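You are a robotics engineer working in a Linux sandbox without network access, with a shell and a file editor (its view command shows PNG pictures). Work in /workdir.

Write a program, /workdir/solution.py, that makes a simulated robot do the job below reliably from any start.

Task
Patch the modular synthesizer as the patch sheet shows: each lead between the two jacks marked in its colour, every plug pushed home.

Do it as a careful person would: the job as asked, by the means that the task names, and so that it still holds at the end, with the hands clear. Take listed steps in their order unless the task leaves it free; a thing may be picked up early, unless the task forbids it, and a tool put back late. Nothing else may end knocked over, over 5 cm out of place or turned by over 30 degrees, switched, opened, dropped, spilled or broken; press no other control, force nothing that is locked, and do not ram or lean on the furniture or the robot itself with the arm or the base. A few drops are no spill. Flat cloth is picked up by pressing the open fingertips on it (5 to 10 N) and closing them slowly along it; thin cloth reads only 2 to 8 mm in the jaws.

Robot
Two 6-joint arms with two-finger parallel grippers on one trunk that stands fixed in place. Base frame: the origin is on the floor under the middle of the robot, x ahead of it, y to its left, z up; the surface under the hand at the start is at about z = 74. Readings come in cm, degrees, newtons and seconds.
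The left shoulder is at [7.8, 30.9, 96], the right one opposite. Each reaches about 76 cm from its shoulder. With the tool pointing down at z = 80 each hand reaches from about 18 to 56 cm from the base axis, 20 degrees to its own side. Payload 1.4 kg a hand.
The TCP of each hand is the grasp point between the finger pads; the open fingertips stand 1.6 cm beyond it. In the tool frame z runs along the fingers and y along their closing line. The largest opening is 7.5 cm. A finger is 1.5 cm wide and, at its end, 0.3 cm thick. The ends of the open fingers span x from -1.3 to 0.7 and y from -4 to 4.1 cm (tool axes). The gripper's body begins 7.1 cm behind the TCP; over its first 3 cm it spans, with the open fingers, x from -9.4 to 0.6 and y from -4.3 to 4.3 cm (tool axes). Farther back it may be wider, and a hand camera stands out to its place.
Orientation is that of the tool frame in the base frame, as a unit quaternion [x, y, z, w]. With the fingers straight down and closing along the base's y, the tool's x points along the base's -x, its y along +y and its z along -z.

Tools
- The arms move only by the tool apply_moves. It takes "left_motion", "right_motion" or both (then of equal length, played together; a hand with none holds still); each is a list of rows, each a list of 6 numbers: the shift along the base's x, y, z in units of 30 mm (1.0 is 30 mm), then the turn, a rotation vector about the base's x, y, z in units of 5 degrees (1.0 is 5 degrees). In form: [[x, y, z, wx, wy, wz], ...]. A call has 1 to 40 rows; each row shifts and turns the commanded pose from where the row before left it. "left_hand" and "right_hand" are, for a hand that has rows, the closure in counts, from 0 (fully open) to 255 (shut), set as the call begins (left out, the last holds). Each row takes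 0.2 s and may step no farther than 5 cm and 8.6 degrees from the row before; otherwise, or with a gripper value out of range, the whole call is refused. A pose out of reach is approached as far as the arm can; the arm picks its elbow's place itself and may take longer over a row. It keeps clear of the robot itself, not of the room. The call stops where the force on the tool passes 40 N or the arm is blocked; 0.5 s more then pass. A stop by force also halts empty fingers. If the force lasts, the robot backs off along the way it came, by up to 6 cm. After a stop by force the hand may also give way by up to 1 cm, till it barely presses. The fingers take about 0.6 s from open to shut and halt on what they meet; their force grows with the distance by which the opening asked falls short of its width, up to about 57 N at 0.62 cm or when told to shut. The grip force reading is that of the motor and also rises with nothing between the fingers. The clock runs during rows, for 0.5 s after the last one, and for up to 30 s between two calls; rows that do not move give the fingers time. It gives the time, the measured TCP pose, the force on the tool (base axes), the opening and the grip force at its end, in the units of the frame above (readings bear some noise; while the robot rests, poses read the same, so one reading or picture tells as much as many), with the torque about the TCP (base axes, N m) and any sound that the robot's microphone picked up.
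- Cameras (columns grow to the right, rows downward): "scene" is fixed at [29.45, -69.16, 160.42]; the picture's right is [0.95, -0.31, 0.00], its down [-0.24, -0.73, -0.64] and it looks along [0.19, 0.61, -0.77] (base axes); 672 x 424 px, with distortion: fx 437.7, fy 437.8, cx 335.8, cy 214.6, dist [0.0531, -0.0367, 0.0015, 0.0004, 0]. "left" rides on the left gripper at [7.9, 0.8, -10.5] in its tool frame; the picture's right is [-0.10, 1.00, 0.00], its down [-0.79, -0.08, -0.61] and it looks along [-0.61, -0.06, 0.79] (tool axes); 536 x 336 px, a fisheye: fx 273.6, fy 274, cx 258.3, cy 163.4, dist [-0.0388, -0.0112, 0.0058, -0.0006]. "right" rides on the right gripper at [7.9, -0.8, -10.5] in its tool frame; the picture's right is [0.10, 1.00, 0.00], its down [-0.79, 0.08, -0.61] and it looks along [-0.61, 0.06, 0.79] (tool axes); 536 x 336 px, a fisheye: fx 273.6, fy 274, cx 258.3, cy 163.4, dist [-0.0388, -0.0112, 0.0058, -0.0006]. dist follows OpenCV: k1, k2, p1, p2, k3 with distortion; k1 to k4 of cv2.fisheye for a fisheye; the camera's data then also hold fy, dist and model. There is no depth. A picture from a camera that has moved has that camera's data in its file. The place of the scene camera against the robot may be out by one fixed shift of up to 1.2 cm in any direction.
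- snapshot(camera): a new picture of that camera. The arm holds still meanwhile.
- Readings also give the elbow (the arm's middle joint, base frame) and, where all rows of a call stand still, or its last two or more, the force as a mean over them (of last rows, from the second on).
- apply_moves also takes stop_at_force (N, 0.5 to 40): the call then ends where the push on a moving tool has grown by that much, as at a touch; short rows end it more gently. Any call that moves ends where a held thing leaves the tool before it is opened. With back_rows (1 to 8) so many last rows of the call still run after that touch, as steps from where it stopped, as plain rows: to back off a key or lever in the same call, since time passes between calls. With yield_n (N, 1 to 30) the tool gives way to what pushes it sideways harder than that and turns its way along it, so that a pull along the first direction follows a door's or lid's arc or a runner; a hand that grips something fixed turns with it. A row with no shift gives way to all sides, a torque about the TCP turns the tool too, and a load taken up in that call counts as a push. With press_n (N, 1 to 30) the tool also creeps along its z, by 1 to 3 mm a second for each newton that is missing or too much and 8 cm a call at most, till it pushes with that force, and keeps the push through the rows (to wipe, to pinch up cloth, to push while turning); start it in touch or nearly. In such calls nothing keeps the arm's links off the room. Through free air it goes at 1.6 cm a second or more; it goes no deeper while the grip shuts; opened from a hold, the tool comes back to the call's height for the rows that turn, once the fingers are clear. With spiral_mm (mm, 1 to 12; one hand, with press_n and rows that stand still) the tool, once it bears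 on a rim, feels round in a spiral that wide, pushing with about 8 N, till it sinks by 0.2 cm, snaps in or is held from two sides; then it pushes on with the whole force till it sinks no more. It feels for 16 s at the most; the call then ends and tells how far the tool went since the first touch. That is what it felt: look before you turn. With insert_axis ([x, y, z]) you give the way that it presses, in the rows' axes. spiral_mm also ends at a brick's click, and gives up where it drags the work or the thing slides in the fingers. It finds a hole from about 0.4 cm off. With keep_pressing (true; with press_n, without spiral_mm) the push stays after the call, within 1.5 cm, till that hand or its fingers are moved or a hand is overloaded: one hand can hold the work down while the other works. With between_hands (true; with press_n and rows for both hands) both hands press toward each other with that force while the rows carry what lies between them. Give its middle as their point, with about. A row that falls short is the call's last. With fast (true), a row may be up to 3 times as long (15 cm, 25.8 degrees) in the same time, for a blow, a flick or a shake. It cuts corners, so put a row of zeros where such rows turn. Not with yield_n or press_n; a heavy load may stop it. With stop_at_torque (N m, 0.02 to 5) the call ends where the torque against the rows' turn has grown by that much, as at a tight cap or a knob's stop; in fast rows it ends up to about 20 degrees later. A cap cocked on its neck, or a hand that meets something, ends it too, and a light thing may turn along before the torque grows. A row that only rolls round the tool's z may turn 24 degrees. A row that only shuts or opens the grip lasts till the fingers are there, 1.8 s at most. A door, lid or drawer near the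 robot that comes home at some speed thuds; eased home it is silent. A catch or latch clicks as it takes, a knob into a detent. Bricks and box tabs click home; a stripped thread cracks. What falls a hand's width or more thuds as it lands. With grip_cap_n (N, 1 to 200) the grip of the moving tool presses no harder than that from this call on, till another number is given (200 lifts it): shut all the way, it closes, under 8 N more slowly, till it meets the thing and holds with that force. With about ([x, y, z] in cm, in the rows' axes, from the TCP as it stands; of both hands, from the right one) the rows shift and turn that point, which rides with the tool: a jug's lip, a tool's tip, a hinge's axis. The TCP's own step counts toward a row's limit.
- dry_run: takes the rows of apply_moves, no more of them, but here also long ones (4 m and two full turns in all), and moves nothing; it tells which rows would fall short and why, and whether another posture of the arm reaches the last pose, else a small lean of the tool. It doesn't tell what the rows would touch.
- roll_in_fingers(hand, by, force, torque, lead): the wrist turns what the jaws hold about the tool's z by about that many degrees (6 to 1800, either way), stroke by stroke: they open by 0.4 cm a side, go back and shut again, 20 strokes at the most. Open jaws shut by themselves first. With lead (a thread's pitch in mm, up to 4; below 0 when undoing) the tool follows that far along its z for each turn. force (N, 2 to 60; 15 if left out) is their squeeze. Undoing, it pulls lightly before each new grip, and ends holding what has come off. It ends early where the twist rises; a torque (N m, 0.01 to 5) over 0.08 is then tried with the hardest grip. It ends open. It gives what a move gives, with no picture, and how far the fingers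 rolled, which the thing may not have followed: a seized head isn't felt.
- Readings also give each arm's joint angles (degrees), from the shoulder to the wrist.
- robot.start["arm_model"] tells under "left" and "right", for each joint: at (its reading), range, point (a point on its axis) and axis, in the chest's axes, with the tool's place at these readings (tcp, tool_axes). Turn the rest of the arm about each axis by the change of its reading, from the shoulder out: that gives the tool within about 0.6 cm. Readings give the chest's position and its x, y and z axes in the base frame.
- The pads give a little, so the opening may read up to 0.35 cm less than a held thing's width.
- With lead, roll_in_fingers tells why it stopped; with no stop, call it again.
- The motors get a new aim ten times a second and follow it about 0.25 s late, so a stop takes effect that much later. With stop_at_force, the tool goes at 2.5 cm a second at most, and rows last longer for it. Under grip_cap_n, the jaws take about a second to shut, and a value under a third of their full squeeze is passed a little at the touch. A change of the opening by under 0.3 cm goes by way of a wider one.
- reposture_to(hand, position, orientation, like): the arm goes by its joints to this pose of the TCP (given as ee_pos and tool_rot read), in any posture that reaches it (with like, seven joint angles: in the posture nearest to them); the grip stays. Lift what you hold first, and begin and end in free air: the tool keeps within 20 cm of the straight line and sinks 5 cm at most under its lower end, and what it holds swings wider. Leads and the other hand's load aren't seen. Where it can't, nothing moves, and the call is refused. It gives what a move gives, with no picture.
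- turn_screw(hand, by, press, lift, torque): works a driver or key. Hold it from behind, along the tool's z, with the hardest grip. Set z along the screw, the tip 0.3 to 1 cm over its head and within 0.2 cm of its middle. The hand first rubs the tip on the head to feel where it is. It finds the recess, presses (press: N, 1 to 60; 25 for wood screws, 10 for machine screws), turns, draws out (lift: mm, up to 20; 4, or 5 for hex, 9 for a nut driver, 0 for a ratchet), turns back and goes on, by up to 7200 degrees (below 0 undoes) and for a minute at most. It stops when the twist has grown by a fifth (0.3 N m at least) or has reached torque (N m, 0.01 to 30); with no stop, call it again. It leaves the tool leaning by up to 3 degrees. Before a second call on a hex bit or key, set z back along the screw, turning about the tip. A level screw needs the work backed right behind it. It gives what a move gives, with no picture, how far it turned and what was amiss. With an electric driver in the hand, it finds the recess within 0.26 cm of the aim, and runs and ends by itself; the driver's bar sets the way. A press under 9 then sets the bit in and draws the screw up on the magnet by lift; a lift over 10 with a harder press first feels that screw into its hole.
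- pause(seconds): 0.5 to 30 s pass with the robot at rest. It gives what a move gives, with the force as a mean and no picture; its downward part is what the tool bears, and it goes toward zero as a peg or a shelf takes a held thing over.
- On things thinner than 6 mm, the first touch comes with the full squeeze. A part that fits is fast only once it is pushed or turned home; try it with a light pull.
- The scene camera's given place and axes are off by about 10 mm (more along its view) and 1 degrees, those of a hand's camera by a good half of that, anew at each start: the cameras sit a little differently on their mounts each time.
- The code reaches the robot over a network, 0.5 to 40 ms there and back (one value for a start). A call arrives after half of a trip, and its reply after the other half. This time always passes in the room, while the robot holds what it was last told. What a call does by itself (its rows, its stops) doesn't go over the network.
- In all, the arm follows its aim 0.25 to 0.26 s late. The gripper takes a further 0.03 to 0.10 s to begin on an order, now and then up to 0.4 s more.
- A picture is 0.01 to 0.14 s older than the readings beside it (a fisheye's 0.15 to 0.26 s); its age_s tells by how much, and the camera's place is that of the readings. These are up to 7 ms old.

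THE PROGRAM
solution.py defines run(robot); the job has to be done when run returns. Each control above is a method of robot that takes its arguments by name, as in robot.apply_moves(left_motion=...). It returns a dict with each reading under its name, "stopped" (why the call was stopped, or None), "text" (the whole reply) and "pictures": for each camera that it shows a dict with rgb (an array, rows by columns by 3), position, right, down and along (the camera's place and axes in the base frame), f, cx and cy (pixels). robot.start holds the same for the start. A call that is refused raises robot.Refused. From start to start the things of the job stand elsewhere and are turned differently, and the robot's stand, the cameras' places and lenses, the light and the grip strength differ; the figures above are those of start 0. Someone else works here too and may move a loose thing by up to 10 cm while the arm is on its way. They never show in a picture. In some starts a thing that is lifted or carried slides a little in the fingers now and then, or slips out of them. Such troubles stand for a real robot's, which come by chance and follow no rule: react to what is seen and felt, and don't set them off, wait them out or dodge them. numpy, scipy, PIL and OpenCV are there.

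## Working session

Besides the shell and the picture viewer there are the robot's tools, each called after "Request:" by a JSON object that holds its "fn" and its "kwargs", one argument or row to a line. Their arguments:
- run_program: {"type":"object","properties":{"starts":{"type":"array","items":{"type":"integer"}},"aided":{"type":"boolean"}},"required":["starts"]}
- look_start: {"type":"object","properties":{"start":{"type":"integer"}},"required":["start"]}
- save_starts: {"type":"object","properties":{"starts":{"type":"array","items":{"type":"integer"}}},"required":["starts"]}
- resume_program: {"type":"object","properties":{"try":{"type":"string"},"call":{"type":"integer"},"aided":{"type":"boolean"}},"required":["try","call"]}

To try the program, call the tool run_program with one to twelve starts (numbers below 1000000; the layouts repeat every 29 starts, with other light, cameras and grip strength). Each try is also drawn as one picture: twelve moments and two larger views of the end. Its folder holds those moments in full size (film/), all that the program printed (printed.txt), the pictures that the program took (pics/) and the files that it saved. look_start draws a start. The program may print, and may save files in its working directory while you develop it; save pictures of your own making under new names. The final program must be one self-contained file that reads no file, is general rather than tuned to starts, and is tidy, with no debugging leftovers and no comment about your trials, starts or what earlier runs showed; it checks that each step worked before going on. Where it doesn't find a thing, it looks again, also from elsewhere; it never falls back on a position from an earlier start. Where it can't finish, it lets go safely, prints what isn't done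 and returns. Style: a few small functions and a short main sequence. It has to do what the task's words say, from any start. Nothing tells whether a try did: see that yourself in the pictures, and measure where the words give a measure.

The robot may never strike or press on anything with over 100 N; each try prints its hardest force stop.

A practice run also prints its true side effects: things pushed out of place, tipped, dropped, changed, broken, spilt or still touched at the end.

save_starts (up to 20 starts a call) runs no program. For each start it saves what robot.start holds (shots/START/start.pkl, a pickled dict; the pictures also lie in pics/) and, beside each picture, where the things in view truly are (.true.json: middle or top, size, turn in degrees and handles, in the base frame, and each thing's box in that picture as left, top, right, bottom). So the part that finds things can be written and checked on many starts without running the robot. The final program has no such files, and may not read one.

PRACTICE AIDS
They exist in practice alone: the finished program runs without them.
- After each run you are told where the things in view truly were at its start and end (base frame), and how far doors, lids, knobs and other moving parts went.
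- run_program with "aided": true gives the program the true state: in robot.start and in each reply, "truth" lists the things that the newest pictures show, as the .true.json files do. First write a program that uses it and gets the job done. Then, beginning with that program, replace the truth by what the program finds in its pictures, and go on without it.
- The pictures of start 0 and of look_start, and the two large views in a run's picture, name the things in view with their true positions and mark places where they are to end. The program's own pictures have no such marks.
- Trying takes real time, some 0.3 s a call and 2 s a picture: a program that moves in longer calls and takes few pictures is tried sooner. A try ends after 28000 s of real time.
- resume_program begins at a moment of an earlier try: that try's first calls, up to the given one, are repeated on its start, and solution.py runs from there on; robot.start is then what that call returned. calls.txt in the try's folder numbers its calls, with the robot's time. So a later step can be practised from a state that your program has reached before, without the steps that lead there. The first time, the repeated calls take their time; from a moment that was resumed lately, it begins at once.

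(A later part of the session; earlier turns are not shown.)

```bash
cd /workdir; for s in 5 10 4; do echo == $s; grep -E " X |!!" runs/020_start$s/dbg.txt | sed -E 's/ +/ /g; s/\[ /[/g' | cut -c1-175; done
```

```text
== 5
[19] X start trim (0.55, 0) [0.07 0.47 0.17] [-11.6 1.9 4.2]
[20] X step [0.1 0.34 0.01] [-0.48 2.31 -0.24 -3.67 0.01 -0.6 ]
[21] X step [1.07 -0.03 0.07] [-0.38 1.41 -0.24 -2.16 -0.83 -0.6 ]
[22] X end trim [0.95 0.04 -0.04]
[29] X start circle (0.55, 0) [0.08 0.51 0.16] [-11.1 1.9 6.1]
[30] X turn 1.40 [0.05 0.54 0.22] [-0.23 1.93 -0.53 -3.05 2.44 0.35]
[31] X turn 1.80 [0.06 0.57 0.12] [-0.33 1.85 -0.49 -2.96 2.81 0.31]
[32] X turn 2.20 [0.03 0.57 0.15] [-0.44 1.87 -0.35 -2.87 3.18 0.28]
[33] X turn 2.60 [0.04 0.61 0.16] [-0.54 1.9 -0.31 -2.67 3.45 0.35]
[34] X turn 3.00 [0.04 0.55 0.11] [-0.75 1.82 -0.16 -2.58 3.82 0.22]
[35] X turn 3.40 [0.04 0.52 0.17] [-0.86 1.84 -0.02 -2.39 4.19 0.19]
[36] X turn 3.80 [0.13 0.31 0.01] [-1.06 1.56 0.12 -2.1 4.96 0.16]
[37] X turn 4.20 [0.9 0.19 0. ] [-1.27 0.88 0.07 -0.51 4.93 0.12]
[38] X end circle [0.86 0.02 -0.03]
[44] X start builtin (0.55, 0) [0.07 0.49 0.18] [-11.3 1.5 5.3]
[46] !! apply_moves None ['the left tool went since the first touch: [0.09, 0.08, -0.08]']
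[46] X builtin [0.15 0.52 -0.27] 91.70
[47] X renewed [-0.18 0.45 -0.42]
[48] X end builtin [-0.02 0.48 -0.2 ]
[54] X start trim (0, -0.55) [0.26 -0.01 -0.28] [-11.6 2.8 4.5]
[55] X step [0.28 -0.01 -0.2 ] [-0.46 2.23 0.1 -4.77 1.52 -0.57]
[56] X step [0.29 0.03 -0.19] [-0.46 2.23 0.1 -6.04 2.31 -0.47]
[57] X step [0.33 0.01 -0.16] [-0.46 2.23 0.1 -7.28 2.95 -0.47]
[58] X step [0.37 0.02 -0.22] [-0.46 2.13 0.1 -8.58 3.74 -0.37]
[59] X step [0.38 0.05 -0.21] [-0.46 2.13 0.1 -9.91 4.36 -0.37]
[60] X step [0.42 0.06 -0.16] [-0.46 2.13 0.1 -11.16 4.76 -0.47]
[61] X end trim [0.01 -0.19 -0.28]
[68] X start circle (0, -0.55) [0.07 0.01 -0.35] [-10.2 1.8 5.1]
[69] X turn 1.40 [0.11 0.11 -0.32] [-0.95 1.51 -0.82 -2.93 2.48 -0.39]
[70] X turn 1.80 [0.88 0.09 0.15] [-0.85 0.83 -0.08 -1.65 2.35 -0.42]
[71] X end circle [0.84 -0. 0. ]
[77] X start builtin (0, -0.55) [0.15 -0.01 -0.22] [-11. 3. 4.3]
[79] !! apply_moves None ['the left tool went since the first touch: [-0.05, 0.04, 0.07]']
[79] X builtin [1.74 0.03 0.04] 150.80
[80] X renewed [1.48 0.01 -0.17]
[81] X end builtin [1.58 0.01 -0.01]
[88] X start trim (-0.4, 0.4) [0.21 -0.36 0.52] [-12.2 3.1 4.2]
[89] X step [0.11 -0.29 0.42] [-0.57 2.55 -0.69 -1.17 0.82 -0.52]
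[90] X step [0.4 0.04 -0.1 ] [-0.37 1.45 -0.19 -0.13 0.71 -0.52]
[91] X step [0.9 0.09 -0.04] [-0.27 1.05 -0.19 -0.77 0.75 -0.42]
[92] X end trim [0.92 -0.03 -0.01]
[101] X start circle (-0.4, 0.4) [0.25 -0.38 0.56] [-12.5 2. 3.1]
[102] X turn 1.40 [0.21 -0.28 0.44] [-0.96 1.08 1.03 -3.24 2.66 -0.4 ]
[103] X turn 1.80 [0.21 -0.25 0.38] [-1.06 1.1 0.97 -3.06 3.03 -0.43]
[104] X turn 2.20 [0.51 0.13 0.15] [-0.97 1.02 0.31 -2.37 2.9 -0.46]
[105] X end circle [0.33 0.01 0.01]
[114] X start builtin (-0.4, 0.4) [0.18 -0.38 0.66] [-12. 2.1 5.5]
[116] !! apply_moves stopped in row 3 (left hand): it sank and bears again, or is held from two sides; the commanded pose is now the measured one ['the left tool went since th
[116] X builtin [1.23 -0.1 -0.03] 210.40
[117] X renewed [1.04 -0.19 -0.1 ]
[118] X end builtin [1.08 -0.05 -0.06]
== 10
[17] X start trim (0.55, 0) [0.05 0.77 -0.22] [-14.7 8.8 3.6]
[18] X step [0.05 0.67 -0.23] [-0.45 2.13 -0.02 -4.92 0.9 -0.3 ]
[19] X step [0.11 0.61 -0.2 ] [-0.25 2.03 -0.02 -6.7 1.27 -0.3 ]
[20] X step [0.12 0.61 -0.25] [-0.25 2.03 -0.12 -8.39 1.21 -0.3 ]
[21] X step [0.14 0.55 -0.28] [-0.15 2.03 -0.32 -9.94 1.65 -0.3 ]
[22] X step [0.11 0.41 -0.2 ] [-0.15 2.13 -0.32 -11.54 1.94 -0.3 ]
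[23] X step [0.19 0.42 -0.23] [-0.15 2.03 -0.32 -12.76 2.08 -0.2 ]
[24] X end trim [-0.09 0.41 -0.23]
[31] X start circle (0.55, 0) [1.1 0.22 0.16] [-13.8 8. 0. ]
[32] X end circle [0.89 -0.1 0.01]
[39] X start builtin (0.55, 0) [0.04 0.39 -0.06] [-13.9 9.4 2.4]
[41] !! apply_moves None ["left hand out of reach, approached as far as the arm can: row 3 (row 3: the arm can't take that pose from this posture; short by 0.0 cm and 0.0 degr
[41] X builtin [1.87 -0. 0.05] 75.40
[42] X renewed [1.54 -0.18 -0.16]
[43] X end builtin [1.58 -0.05 -0.13]
[52] X start trim (0, -0.55) [0.12 -0.26 -0.57] [-12.6 6.9 2.4]
[53] X step [0.21 -0.29 -0.34] [-0.47 1.97 0.57 -2.56 3.4 -0.32]
[54] X step [0.21 -0.22 -0.45] [-0.57 1.47 1.47 -3.23 5.3 -0.32]
[55] X step [0.22 -0.2 -0.38] [-0.57 1.77 0.97 -3.28 7.47 -0.32]
[56] X step [0.32 -0.14 -0.39] [-0.77 1.77 0.97 -3.53 8.79 -0.32]
[57] X step [0.32 -0.16 -0.3 ] [-1.07 1.87 1.17 -4.04 9.72 -0.32]
[58] X step [0.34 -0.12 -0.29] [-1.37 2.67 -0.23 -3.42 10.64 -0.32]
[59] X end trim [-0.13 -0.38 -0.8 ]
[68] X start circle (0, -0.55) [-0.07 0.14 -0.74] [-14.2 9.6 2.1]
[69] X turn 1.40 [0.1 0.03 -0.42] [-1.23 2.53 -1.25 -0.4 3.79 -0.48]
[70] X turn 1.80 [0.01 0.11 -0.48] [-1.19 4.22 -4.47 1.66 4.39 -0.52]
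[71] X turn 2.20 [0.06 0.11 -0.5 ] [-1.24 3.7 -3.29 1.42 4.59 -0.55]
[72] X turn 2.60 [0.08 0.04 -0.4 ] [-1.19 2.58 -0.71 0.48 4.89 -0.48]
[73] X turn 3.00 [1.7 0.01 0.11] [-0.84 2.16 -1.73 3.84 3.48 -0.52]
[74] X end circle [1.57 -0.01 -0.05]
[81] X start builtin (0, -0.55) [0.31 -0.34 -0.66] [-12.1 7.6 2.4]
[83] !! apply_moves None ["left hand out of reach, approached as far as the arm can: row 3 (row 3: the arm can't take that pose from this posture; short by 0.0 cm and 0.0 degr
[83] X builtin [0.44 -1.22 -0.75] 141.90
[84] X renewed [-0.09 -2.05 -0.33]
[85] X end builtin [-0.04 -1.21 -0.53]
[94] X start trim (-0.4, 0.4) [1.05 -0.2 0.11] [-5.9 2.9 2.2]
[95] X end trim [0.82 0. -0.12]
[104] X start circle (-0.4, 0.4) [0.07 -0.64 0.56] [-5.4 3.3 4.1]
[105] X turn 1.40 [0.06 -0.22 0.34] [-0.71 1.61 1.69 -1.69 3.73 -0.14]
[106] X turn 1.80 [0.06 -0.21 0.3 ] [-0.77 2.9 -0.72 0.27 4.03 -0.17]
[107] X turn 2.20 [0.08 -0.14 0.25] [-0.82 1.68 1.86 -1.07 4.22 -0.2 ]
[108] X turn 2.60 [0.07 -0.12 0.24] [-0.87 2.36 0.75 -0.01 4.42 -0.24]
[109] X turn 3.00 [0.09 -0.06 0.2 ] [-0.93 2.44 0.73 0.35 4.62 -0.27]
[110] X turn 3.40 [0.1 -0.05 0.26] [-0.88 2.53 0.82 0.7 4.92 -0.3 ]
[111] X turn 3.80 [1.04 0.25 0.01] [-0.93 1.61 0.9 1.86 4.41 -0.34]
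[112] X end circle [0.91 -0.04 -0.05]
[121] X start builtin (-0.4, 0.4) [0.13 -0.93 0.67] [-3.3 0.7 4.3]
[123] !! apply_moves None ["left hand out of reach, approached as far as the arm can: row 3 (row 3: the arm can't take that pose from this posture; short by 0.0 cm and 0.0 deg
[123] X builtin [0.01 -0.98 0.7 ] 209.60
[124] X renewed [-0.06 -1.06 0.66]
[125] X end builtin [-0.1 -0.64 0.57]
== 4
[16] X start trim (0.55, 0) [0.18 0.48 0.12] [-10.3 3.5 5. ]
[17] X step [0.18 0.38 0.13] [-0.55 2.55 -0.42 -3.68 -0.14 -0.38]
[18] X step [1.15 -0.08 -0.07] [-0.25 1.15 -0.22 -2.11 -0.45 -0.28]
[19] X end trim [1.09 -0. -0.03]
[24] X start circle (0.55, 0) [0.17 0.44 0.29] [-10. 3.8 4.9]
[25] X turn 1.40 [0.16 0.5 0.24] [-0.29 1.77 -0.4 -2.92 2.45 0.25]
[26] X turn 1.80 [0.14 0.49 0.27] [-0.39 1.79 -0.25 -2.81 2.81 0.21]
[27] X turn 2.20 [0.15 0.53 0.29] [-0.48 1.82 -0.2 -2.6 3.07 0.17]
[28] X turn 2.60 [0.12 0.55 0.25] [-0.58 1.84 -0.15 -2.49 3.44 0.13]
[29] X turn 3.00 [0.12 0.59 0.16] [-0.68 1.76 -0.1 -2.37 3.8 -0. ]
[30] X turn 3.40 [0.13 0.56 0.23] [-0.77 1.78 0.05 -2.16 4.17 -0.04]
[31] X turn 3.80 [0.14 0.59 0.24] [-0.87 1.8 0.1 -1.95 4.43 -0.18]
[32] X turn 4.20 [0.93 0.32 -0.09] [-0.97 0.73 0.05 -0.44 5.19 -0.22]
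[33] X end circle [0.92 0.04 0.01]
[41] X start builtin (0.55, 0) [0.23 0.34 -0. ] [-10.5 4. 4.5]
[43] !! apply_moves stopped in row 3 (left hand): it sank and bears again, or is held from two sides; the commanded pose is now the measured one ['the left tool went since the
[43] X builtin [1.66 -0.12 -0.23] 77.80
[44] X renewed [1.56 -0.19 -0.27]
[45] X end builtin [1.73 0.01 0.01]
[50] X start trim (0, -0.55) [0.35 0.07 -0.22] [-8.9 3.7 5.5]
[51] X step [0.35 0.1 -0.18] [-0.43 2.31 -0.13 -4.97 1.13 -0.29]
[52] X step [0.4 0.12 -0.16] [-0.43 2.21 -0.03 -6.33 1.26 -0.29]
[53] X step [0.43 0.09 -0.13] [-0.43 2.21 -0.03 -7.55 1.3 -0.29]
[54] X step [0.43 0.12 -0.19] [-0.43 2.21 -0.13 -8.88 1.34 -0.29]
[55] X step [0.47 0.07 -0.1 ] [-0.43 2.21 -0.03 -10.12 1.48 -0.29]
[56] X step [0.47 0.07 -0.1 ] [-0.43 2.21 -0.03 -11.45 1.54 -0.29]
[57] X end trim [0.05 -0.21 -0.43]
[66] X start circle (0, -0.55) [0.26 -0.21 -0.26] [-8.2 3.7 5.3]
[67] X turn 1.40 [0.24 -0.07 -0.11] [-0.94 1.35 -0.46 -2.8 2.83 -0.28]
[68] X turn 1.80 [0.51 0.19 0.13] [-0.74 1.27 -0.31 -2.3 2.69 -0.32]
[69] X end circle [0.15 -0.1 -0.19]
[75] X start builtin (0, -0.55) [0.25 -0.2 -0.35] [-9.7 5. 6.1]
[77] !! apply_moves stopped in row 3 (left hand): the force on the tool passed its limit at 40 N (the readings are from after the stop); the commanded pose is now the measured
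[77] X builtin [-0.17 -0.09 -1.46] 130.10
[78] X renewed [-0.29 -0.13 -1.58]
[79] X end builtin [0.01 -0.21 -0.54]
[88] !! apply_moves stopped in row 5 (left hand): the force on the tool passed its limit at 40 N (the readings are from after the stop); the commanded pose is now the measured
```

```bash
cd /workdir && ls && wc -l src/*.py && cat build.py
```

```text
__pycache__
a1.py
a10.py
a11.py
a2.py
a3.py
a4.py
a5.py
a6.py
a7.py
a8.py
a9.py
build.py
core.py
core016.py
dev.py
lib.py
pics
runs
shots
show.py
solution.py
src
src_016
src_017
start0
t1.py
t10.py
t11.py
t12.py
t13.py
t14.py
t15.py
t16.py
t17.py
t18.py
t19.py
t2.py
t20.py
t21.py
t22.py
t23.py
t24.py
t25.py
t26.py
t27.py
t28.py
t29.py
t3.py
t4.py
t5.py
t6.py
t7.py
t8.py
t9.py
tmp
tools.py
x1.py
x2.py
x3.py
x4.py
x5.py
  132 src/1_geometry.py
  205 src/2_vision.py
   89 src/3_plugs.py
  155 src/4_arm.py
  129 src/5_bench.py
  160 src/6_fetch.py
  142 src/7_job.py
   54 src/dbg.py
 1066 total
"""build.py [dev|final|extra.py] [run_dir call]"""
import glob,sys
src=''.join(open(f).read() for f in sorted(glob.glob('/workdir/src/[0-9]*.py')))
mode=sys.argv[1] if len(sys.argv)>1 else 'dev'
dbg=open('/workdir/src/dbg.py').read()
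open('/workdir/core.py','w').write(src+dbg)
if len(sys.argv)>2: dbg=dbg.replace("REPLAY = eval(_os.environ.get('REPLAY', 'None'))","REPLAY = ('/workdir/%s', %s)"%(sys.argv[2],sys.argv[3]))
if mode=='final': open('/workdir/solution.py','w').write(''.join(l for l in src.splitlines(True) if not l.rstrip().endswith('#DBG')).rstrip()+'\n')
elif mode=='dev': open('/workdir/solution.py','w').write(src+dbg)
else: open('/workdir/solution.py','w').write(src+open(mode).read()+dbg)
```

```bash
cd /workdir && cat src/1_geometry.py src/2_vision.py
```

```text
"""Patch a modular synthesizer as its patch sheet shows. Lengths are in cm, angles in degrees.

Poses are 4 x 4 frames. A board (the panel or the sheet) has x along its rows of jacks, y up its
slope and z out of its face. A plug has its origin in the middle of the barrel's rear face, x toward
the tip and z toward the hand.
"""
from contextlib import suppress
from itertools import product

import cv2
import numpy as np
from numpy.linalg import inv, norm
from scipy.ndimage import map_coordinates
from scipy.spatial.transform import Rotation

# The instrument
JACKS = np.array([((column - 5.5) * 2.9, y, 0) for y, columns in
                  ((0, (0, 2, 3, 4, 6, 7, 10, 11)), (4.6, (0, 1, 2, 5, 6, 8, 9, 11))) for column in columns])
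KNOBS = np.array([((module - 2.5) * 5.8, 11.9, 0) for module in range(6)])
SCREWS = np.array([(x + side, y, 0) for x in KNOBS[:, 0] for side in (-2, 2) for y in (-2, 16.8)])
PANEL_SLOPE, PANEL_HEIGHT, CASE_HALF_WIDTH = 35, 80.0, 18.8
SHEET_SLOPE, SHEET_HEIGHT, SHEET_SCALE = 60, 83.5, np.array([1.12, 0.97, 1])
TABLE, MAT = 74.0, 74.9

# The leads: a plug's radius, and how far its boot, coloured barrel and tip reach along it
RADIUS, BOOT, BARREL, TIP = 0.7, -1.2, 3.05, 6.6
HUES = {"red": (3, 11), "orange": (24, 10), "yellow": (52, 15),
        "green": (122, 32), "blue": (221, 22), "purple": (288, 28)}

# The arms: which readings are real joints, by how much friction makes each trail its aim, and N m per radian
JOINTS = [0, 1, 3, 4, 5, 6]
DRAG = np.array([0.3, 1.15, 0.85, 0.65, 0.55, 0.6])
STIFFNESS = np.array([80, 80, 80, 15, 12, 10])


class Trouble(Exception):
    """A step did not work."""


class Stopped(Trouble):
    """An arm did not get to the end of its move."""


# ---------------------------------------------------------------- frames

def frame(rotation, origin=(0, 0, 0)):
    pose = np.eye(4)
    pose[:3, :3], pose[:3, 3] = rotation, origin
    return pose


def shift(x, y, z):
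    return frame(np.eye(3), (x, y, z))


def turn(x, y, z):
    """The frame turned by a rotation vector."""
    return frame(cv2.Rodrigues(np.radians([x, y, z]))[0])


def rotation_vector(pose):
    return Rotation.from_matrix(pose[:3, :3]).as_rotvec(degrees=True)


def apply(pose, points):
    return np.asarray(points, float) @ pose[:3, :3].T + pose[:3, 3]


def tool_at(point, pitch, yaw=0):
    """The tool at a point, its fingers leaning forward from straight down by the pitch."""
    return shift(*point) @ turn(0, 0, yaw) @ turn(0, 180 - pitch, 0)


def board_at(point, slope, yaw):
    return shift(*point) @ turn(0, 0, yaw - 90) @ turn(slope, 0, 0)


def at_height(pose, z):
    return shift(0, 0, z - pose[2, 3]) @ pose


def distance(pose, other):
    return norm((pose - other)[:3, 3])


def heading(direction):
    return np.degrees(np.arctan2(direction[1], direction[0]))


def ramp(value, start, end):
    return np.clip((value - start) / (end - start), 0, 1)


def nudge(change):
    """The frame for three shifts and three turns."""
    return shift(*change[:3]) @ turn(*change[3:])


def difference(pose, expected):
    """The three shifts and three turns that lead from an expected pose to a pose."""
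    between = inv(expected) @ pose
    return np.r_[between[:3, 3], rotation_vector(between)]


def straight(start, end, count):
    """Poses in even steps from one pose to another."""
    return [start @ nudge(step / count * difference(end, start)) for step in range(1, count + 1)]


def spread(*deviations):
    """The covariance of quantities with these standard deviations."""
    return np.diag(np.square(deviations))


def linearise(function, at):
    value = function(at)
    return value, np.transpose([(function(at + step) - value) * 1000 for step in np.eye(len(at)) / 1000])


def adjust(pose, misfit, expected, doubt):
    """Make a pose's misfit least, heedless of outliers, given where it is expected and with what covariance.

    Gives the pose and its covariance.
    """
    for _ in range(5):
        miss, slope = linearise(lambda change: misfit(pose @ nudge(change)), np.zeros(6))
        weighted = slope.T / (1 + miss ** 2)
        covariance = inv(weighted @ slope + inv(doubt))
        pose = pose @ nudge(-covariance @ (weighted @ miss + inv(doubt) @ difference(pose, expected)))
    return pose, covariance


# ---------------------------------------------------------------- pictures

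class View:
    """A picture from a hand's fisheye camera, with the camera's pose."""

    def __init__(self, picture, pose):
        self.rgb = np.asarray(picture["rgb"], np.float32)
        self.pose = pose
        self.focal = np.array([picture["f"], picture["fy"]])
        self.centre = np.array([picture["cx"], picture["cy"]])
        self.lens = np.r_[np.asarray(picture["dist"])[::-1], 1]

    @property
    def eye(self):
        return self.pose[:3, 3]

    def project(self, points):
        local = (points - self.eye) @ self.pose[:3, :3]
        off = np.hypot(local[..., 0], local[..., 1]) + 1e-9
        angle = np.arctan2(off, local[..., 2])
        scale = angle * np.polyval(self.lens, angle ** 2) / off
        return local[..., :2] * scale[..., None] * self.focal + self.centre

    def rays(self, pixels):
        flat = (np.asarray(pixels, float) - self.centre) / self.focal
        angle = off = norm(flat, axis=-1, keepdims=True) + 1e-9
        for _ in range(8):
            angle = off / np.polyval(self.lens, angle ** 2)
        return np.concatenate([flat / off * np.sin(angle), np.cos(angle)], -1) @ self.pose[:3, :3].T

    def gaps(self, points, edges, normals):
        """By how many pixels points lie outside their edges."""
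        return ((self.project(points) - edges) * normals).sum(1)

    def rectify(self, board, step, margin=0):
        """The picture redrawn on the plane of a board."""
        pixels = self.project(apply(board, board_grid(step, margin))).astype(np.float32)
        return cv2.remap(self.rgb, pixels, None, cv2.INTER_CUBIC)

    def tint(self, colour, slack=0):
        """How surely (0 to 1) each pixel has a lead's hue, give or take the slack. Wood is as warm as some, but paler."""
        hue, saturation, value = cv2.split(cv2.cvtColor(self.rgb, cv2.COLOR_RGB2HSV))
        middle, width = HUES[colour]
        off = np.abs((hue - middle + 180) % 360 - 180) - slack
        least = np.interp(hue, [0, 12, 27, 60, 80, 330, 360], [0.5, 0.55, 0.68, 0.4, 0.27, 0.27, 0.5])
        return (ramp(off, width + 2, width - 2) * ramp(saturation, least - 0.04, least + 0.04)
                * ramp(saturation * value, 12, 24)).astype(np.float32)


def sample(image, pixels):
    if image.ndim == 3:
        return np.stack([sample(channel, pixels) for channel in cv2.split(image)], -1)
    return map_coordinates(image, [pixels[..., 1], pixels[..., 0]], order=1)


def peak_offset(before, at, after):
    return np.clip(0.5 * (before - after) / np.minimum(before - 2 * at + after, -1e-9), -1, 1)


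def find_edges(image, pixels, normals, reach, tint=None):
    """The steepest fall (in a colour picture: change) along each normal, and its size.

    With a tint, an edge counts for more where the tint ends at it.
    """
    steps = np.arange(-reach - 0.75, reach + 0.8, 0.25)
    profile = sample(image, pixels[:, None] + steps[:, None] * normals[:, None])
    fall = profile[:, :-6] - profile[:, 6:]
    fall = cv2.GaussianBlur(norm(fall, axis=-1) if image.ndim == 3 else fall, (0, 1), 2)
    favour = 1
    if tint is not None:
        inner, outer = (sample(tint, pixels[:, None] + (steps[3:-3, None] + side) * normals[:, None]) for side in (-2, 2.5))
        favour = (0.3 + inner) * (1.25 - outer)
    peaks = fall >= cv2.dilate(fall, np.ones((1, 3)))
    best = np.clip((fall * favour * peaks).argmax(1), 1, fall.shape[1] - 2)
    before, at, after = (fall[np.arange(len(best)), best + k] for k in (-1, 0, 1))
    found = steps[best + 3] + 0.25 * peak_offset(before, at, after)
    return pixels + found[:, None] * normals, np.where((at >= before) & (at >= after), at, 0)


def normals_of(tangents):
    return np.c_[tangents[:, 1], -tangents[:, 0]] / (norm(tangents, axis=1, keepdims=True) + 1e-12)


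# ---------------------------------------------------------------- the camera on the hand

def finger_outline():
    """Points on the outline of the open fingers, and the outline's direction at them (tool axes)."""
    z = np.linspace(-3.5, 1.3, 16)
    back = np.c_[np.full(16, 0.7), 3.75 + np.interp(z, [-4, -2, 0, 1.6], [1.97, 1.09, 0.52, 0.29]), z]
    end = np.linspace((0.7, 3.97, 1.6), (0.7, 3.82, 1.6), 5)
    sole = np.linspace((0.45, 3.75, 1.6), (0, 3.75, 1.6), 4)
    z = np.linspace(1.3, -2, 14)
    front = np.c_[np.interp(z, [-2, 0, 1.6], [-3, -1.8, -0.41]), np.full(14, 3.75), z]
    parts = [(part * (1, side, 1), side) for side in (-1, 1) for part in (back, end, sole, front)]
    return (np.vstack([part for part, _ in parts]),
            np.vstack([-side * np.gradient(part, axis=0) for part, side in parts]))


def fit_mount(pictures, nominal):
    """The camera's true pose on the hand, from the open fingers in its pictures; None if unclear."""
    view = View(pictures[0], nominal)
    darkness = 255 - np.max([np.mean(picture["rgb"], axis=2) for picture in pictures], axis=0).astype(np.float32)
    points, along = finger_outline()
    normals = normals_of(view.project(points + 0.01 * along) - view.project(points))
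    shifts = np.mgrid[-1.5:1.6:0.15, -1.5:1.6:0.15, -1.5:1.6:0.15].reshape(3, -1).T
    pixels, soft = view.project(points + shifts[:, None]), cv2.GaussianBlur(darkness, (0, 0), 1)
    contrast = sample(soft, pixels - 1.5 * normals) - sample(soft, pixels + 1.5 * normals)
    hand = shift(*shifts[np.sqrt(np.maximum(contrast, 0)).sum(1).argmax()])
    for reach in (4, 2.5, 2):
        edges, contrast = find_edges(darkness, view.project(apply(hand, points)), normals, reach)
        hand, _ = adjust(hand, lambda pose: 2 * ramp(contrast, 2, 10) * view.gaps(apply(pose, points), edges, normals),
                         np.eye(4), spread(2, 2, 2, 0.3, 0.3, 0.3))
    good = (contrast > 9) & (np.abs(view.gaps(apply(hand, points), edges, normals)) < 0.8)
    dbg("mount", hand[:3, 3], rotation_vector(hand), good.reshape(2, -1).mean(1))  #DBG
    return inv(hand) @ nominal if good.reshape(2, -1).mean(1).min() > 0.7 else None


# ---------------------------------------------------------------- the panel and the sheet

def board_grid(step, margin=0):
    x, y = np.meshgrid(np.arange(-21 - margin, 21.001 + margin, step), np.arange(-4 - margin, 19.001 + margin, step))
    return np.stack([x, y, 0 * x], -1)


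class Board:
    """A flat face known by its marks: groups of (places, half the size of a mark, its discs' radius and brightness)."""

    def __init__(self, slope, height, *groups):
        self.slope, self.height = slope, height
        image = np.zeros(board_grid(0.05).shape[:2], np.float32)
        for places, _, discs in groups:
            for (x, y, _), (radius, brightness) in product(places, discs):
                cv2.circle(image, (round((x + 21) * 320), round((y + 4) * 320)), round(radius * 320), brightness, -1, shift=4)
        self.looks = {step: cv2.GaussianBlur(image, (0, 0), np.hypot(1.8, 6 * step))[::round(step * 20), ::round(step * 20)]
                      for step in (0.05, 0.1)}
        self.marks = np.vstack([np.c_[places[:, :2].round(1), np.full(len(places), half)] for places, half, _ in groups])

    @staticmethod
    def patch(image, mark, step, margin=0):
        x, y, half = mark
        left, top, size = round((x + 21 - half) / step), round((y + 4 - half) / step), round(2 * (half + margin) / step) + 1
        return image[top:top + size, left:left + size]

    def match(self, view, pose, step, reach):
        """For each mark, how well its look matches at each shift within the reach."""
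        image = view.rectify(pose, step, reach).min(2)
        return [cv2.matchTemplate(self.patch(image, mark, step, reach), self.patch(self.looks[step], mark, step),
                                  cv2.TM_CCOEFF_NORMED) for mark in self.marks]

    def fit(self, view, expected, reach):
        """Refine a pose that is off by up to the reach. Gives how many marks fit, the pose and its covariance."""
        votes = sum(cv2.dilate(np.maximum(score - 0.5, 0), np.ones((7, 7))) for score in self.match(view, expected, 0.1, reach))
        y, x = np.unravel_index(cv2.GaussianBlur(votes, (0, 0), 2).argmax(), votes.shape)
        board = expected @ shift(x * 0.1 - reach, y * 0.1 - reach, 0)
        for step, reach, scale in ((0.1, 0.8, 3), (0.1, 0.5, 1), (0.05, 0.25, 0.3)):
            points, seen = [], []
            for (u, v, _), score in zip(self.marks, self.match(view, board, step, reach)):
                y, x = np.unravel_index(score.argmax(), score.shape)
                if score[y, x] > 0.7 and 0 < min(x, y) and max(x, y) < len(score) - 1:
                    points.append((u, v, 0))
                    seen.append((u + (x + peak_offset(*score[y, x - 1:x + 2])) * step - reach,
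                                 v + (y + peak_offset(*score[y - 1:y + 2, x])) * step - reach, 0))
            if len(points) < 8:
                return 0, board, None
            pixels = view.project(apply(board, seen))
            board, doubt = adjust(board, lambda pose: (view.project(apply(pose, points)) - pixels).ravel() / scale,
                                  expected, spread(5, 5, 5, 6, 6, 6))
        return int((norm(view.project(apply(board, points)) - pixels, axis=1) < 0.7).sum()), board, doubt

    def search(self, view):
        """Find the board anywhere on the table by its jacks, and fit it."""
        spots = np.zeros(view.rgb.shape[:2], np.float32)
        for size in (9, 11, 13, 17, 21, 27):
            padded = np.pad(view.rgb.min(2), size // 2, mode="edge")
            pattern = cv2.resize(self.patch(self.looks[0.05], self.marks[0], 0.05), (size, size), interpolation=cv2.INTER_AREA)
            spots = np.maximum(spots, cv2.matchTemplate(padded, pattern, cv2.TM_CCOEFF_NORMED))
        spots = cv2.GaussianBlur(cv2.dilate(ramp(spots, 0.55, 0.8), np.ones((5, 5))), (0, 0), 2)
        places = np.mgrid[20:95:0.8, -50:60:0.8, self.height:self.height + 1].reshape(3, -1).T
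        guesses = []
        for yaw in range(-32, 33, 4):
            offsets = apply(board_at((0, 0, 0), self.slope, yaw), self.marks[:len(JACKS)] * (1, 1, 0))
            score = sample(spots, view.project(places[:, None] + offsets)).sum(1)
            guesses.append((score.max(), board_at(places[score.argmax()], self.slope, yaw)))
        guesses.sort(key=lambda guess: -guess[0])
        return max((self.fit(view, pose, 3) for _, pose in guesses[:4]), key=lambda fit: fit[0])


PANEL = Board(PANEL_SLOPE, PANEL_HEIGHT, (JACKS, 1.1, [(0.85, 1), (0.4, -0.2)]), (SCREWS, 0.5, [(0.22, 1)]))
SHEET = Board(SHEET_SLOPE, SHEET_HEIGHT, (JACKS * SHEET_SCALE, 1.2, [(0.7, -1)]), (KNOBS * SHEET_SCALE, 1.9, [(1.3, -1)]))


def read_sheet(view):
    """The two jacks that the sheet marks in each colour; None unless every jack on it is plain to see."""
    count, sheet, _ = SHEET.search(view)
    ring = np.array([(np.cos(angle), np.sin(angle), 0) for angle in np.arange(0, 6.2, np.pi / 6)])
    around, inside = (sample(view.rgb, view.project(apply(sheet, (JACKS * SHEET_SCALE)[:, None] + radius * ring))) for radius in (1.4, 0.35))
    paper = np.percentile(around, 75, axis=(0, 1)) + 1
    hue, saturation, value = cv2.cvtColor(np.float32([inside.mean(1) / paper]), cv2.COLOR_RGB2HSV)[0].T
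    dbg("sheet", count, sheet[:3, 3], paper, hue.round(), saturation * value, np.median(around / paper, axis=(1, 2)))  #DBG
    if count < 12 or np.median(around / paper, axis=(1, 2)).min() < 0.6:
        return None
    marked = {}
    for jack in np.flatnonzero(saturation * value > 0.2):
        marked.setdefault(min(HUES, key=lambda colour: abs((hue[jack] - HUES[colour][0] + 180) % 360 - 180)), []).append(jack)
    return marked if marked and all(len(jacks) == 2 for jacks in marked.values()) else None
```

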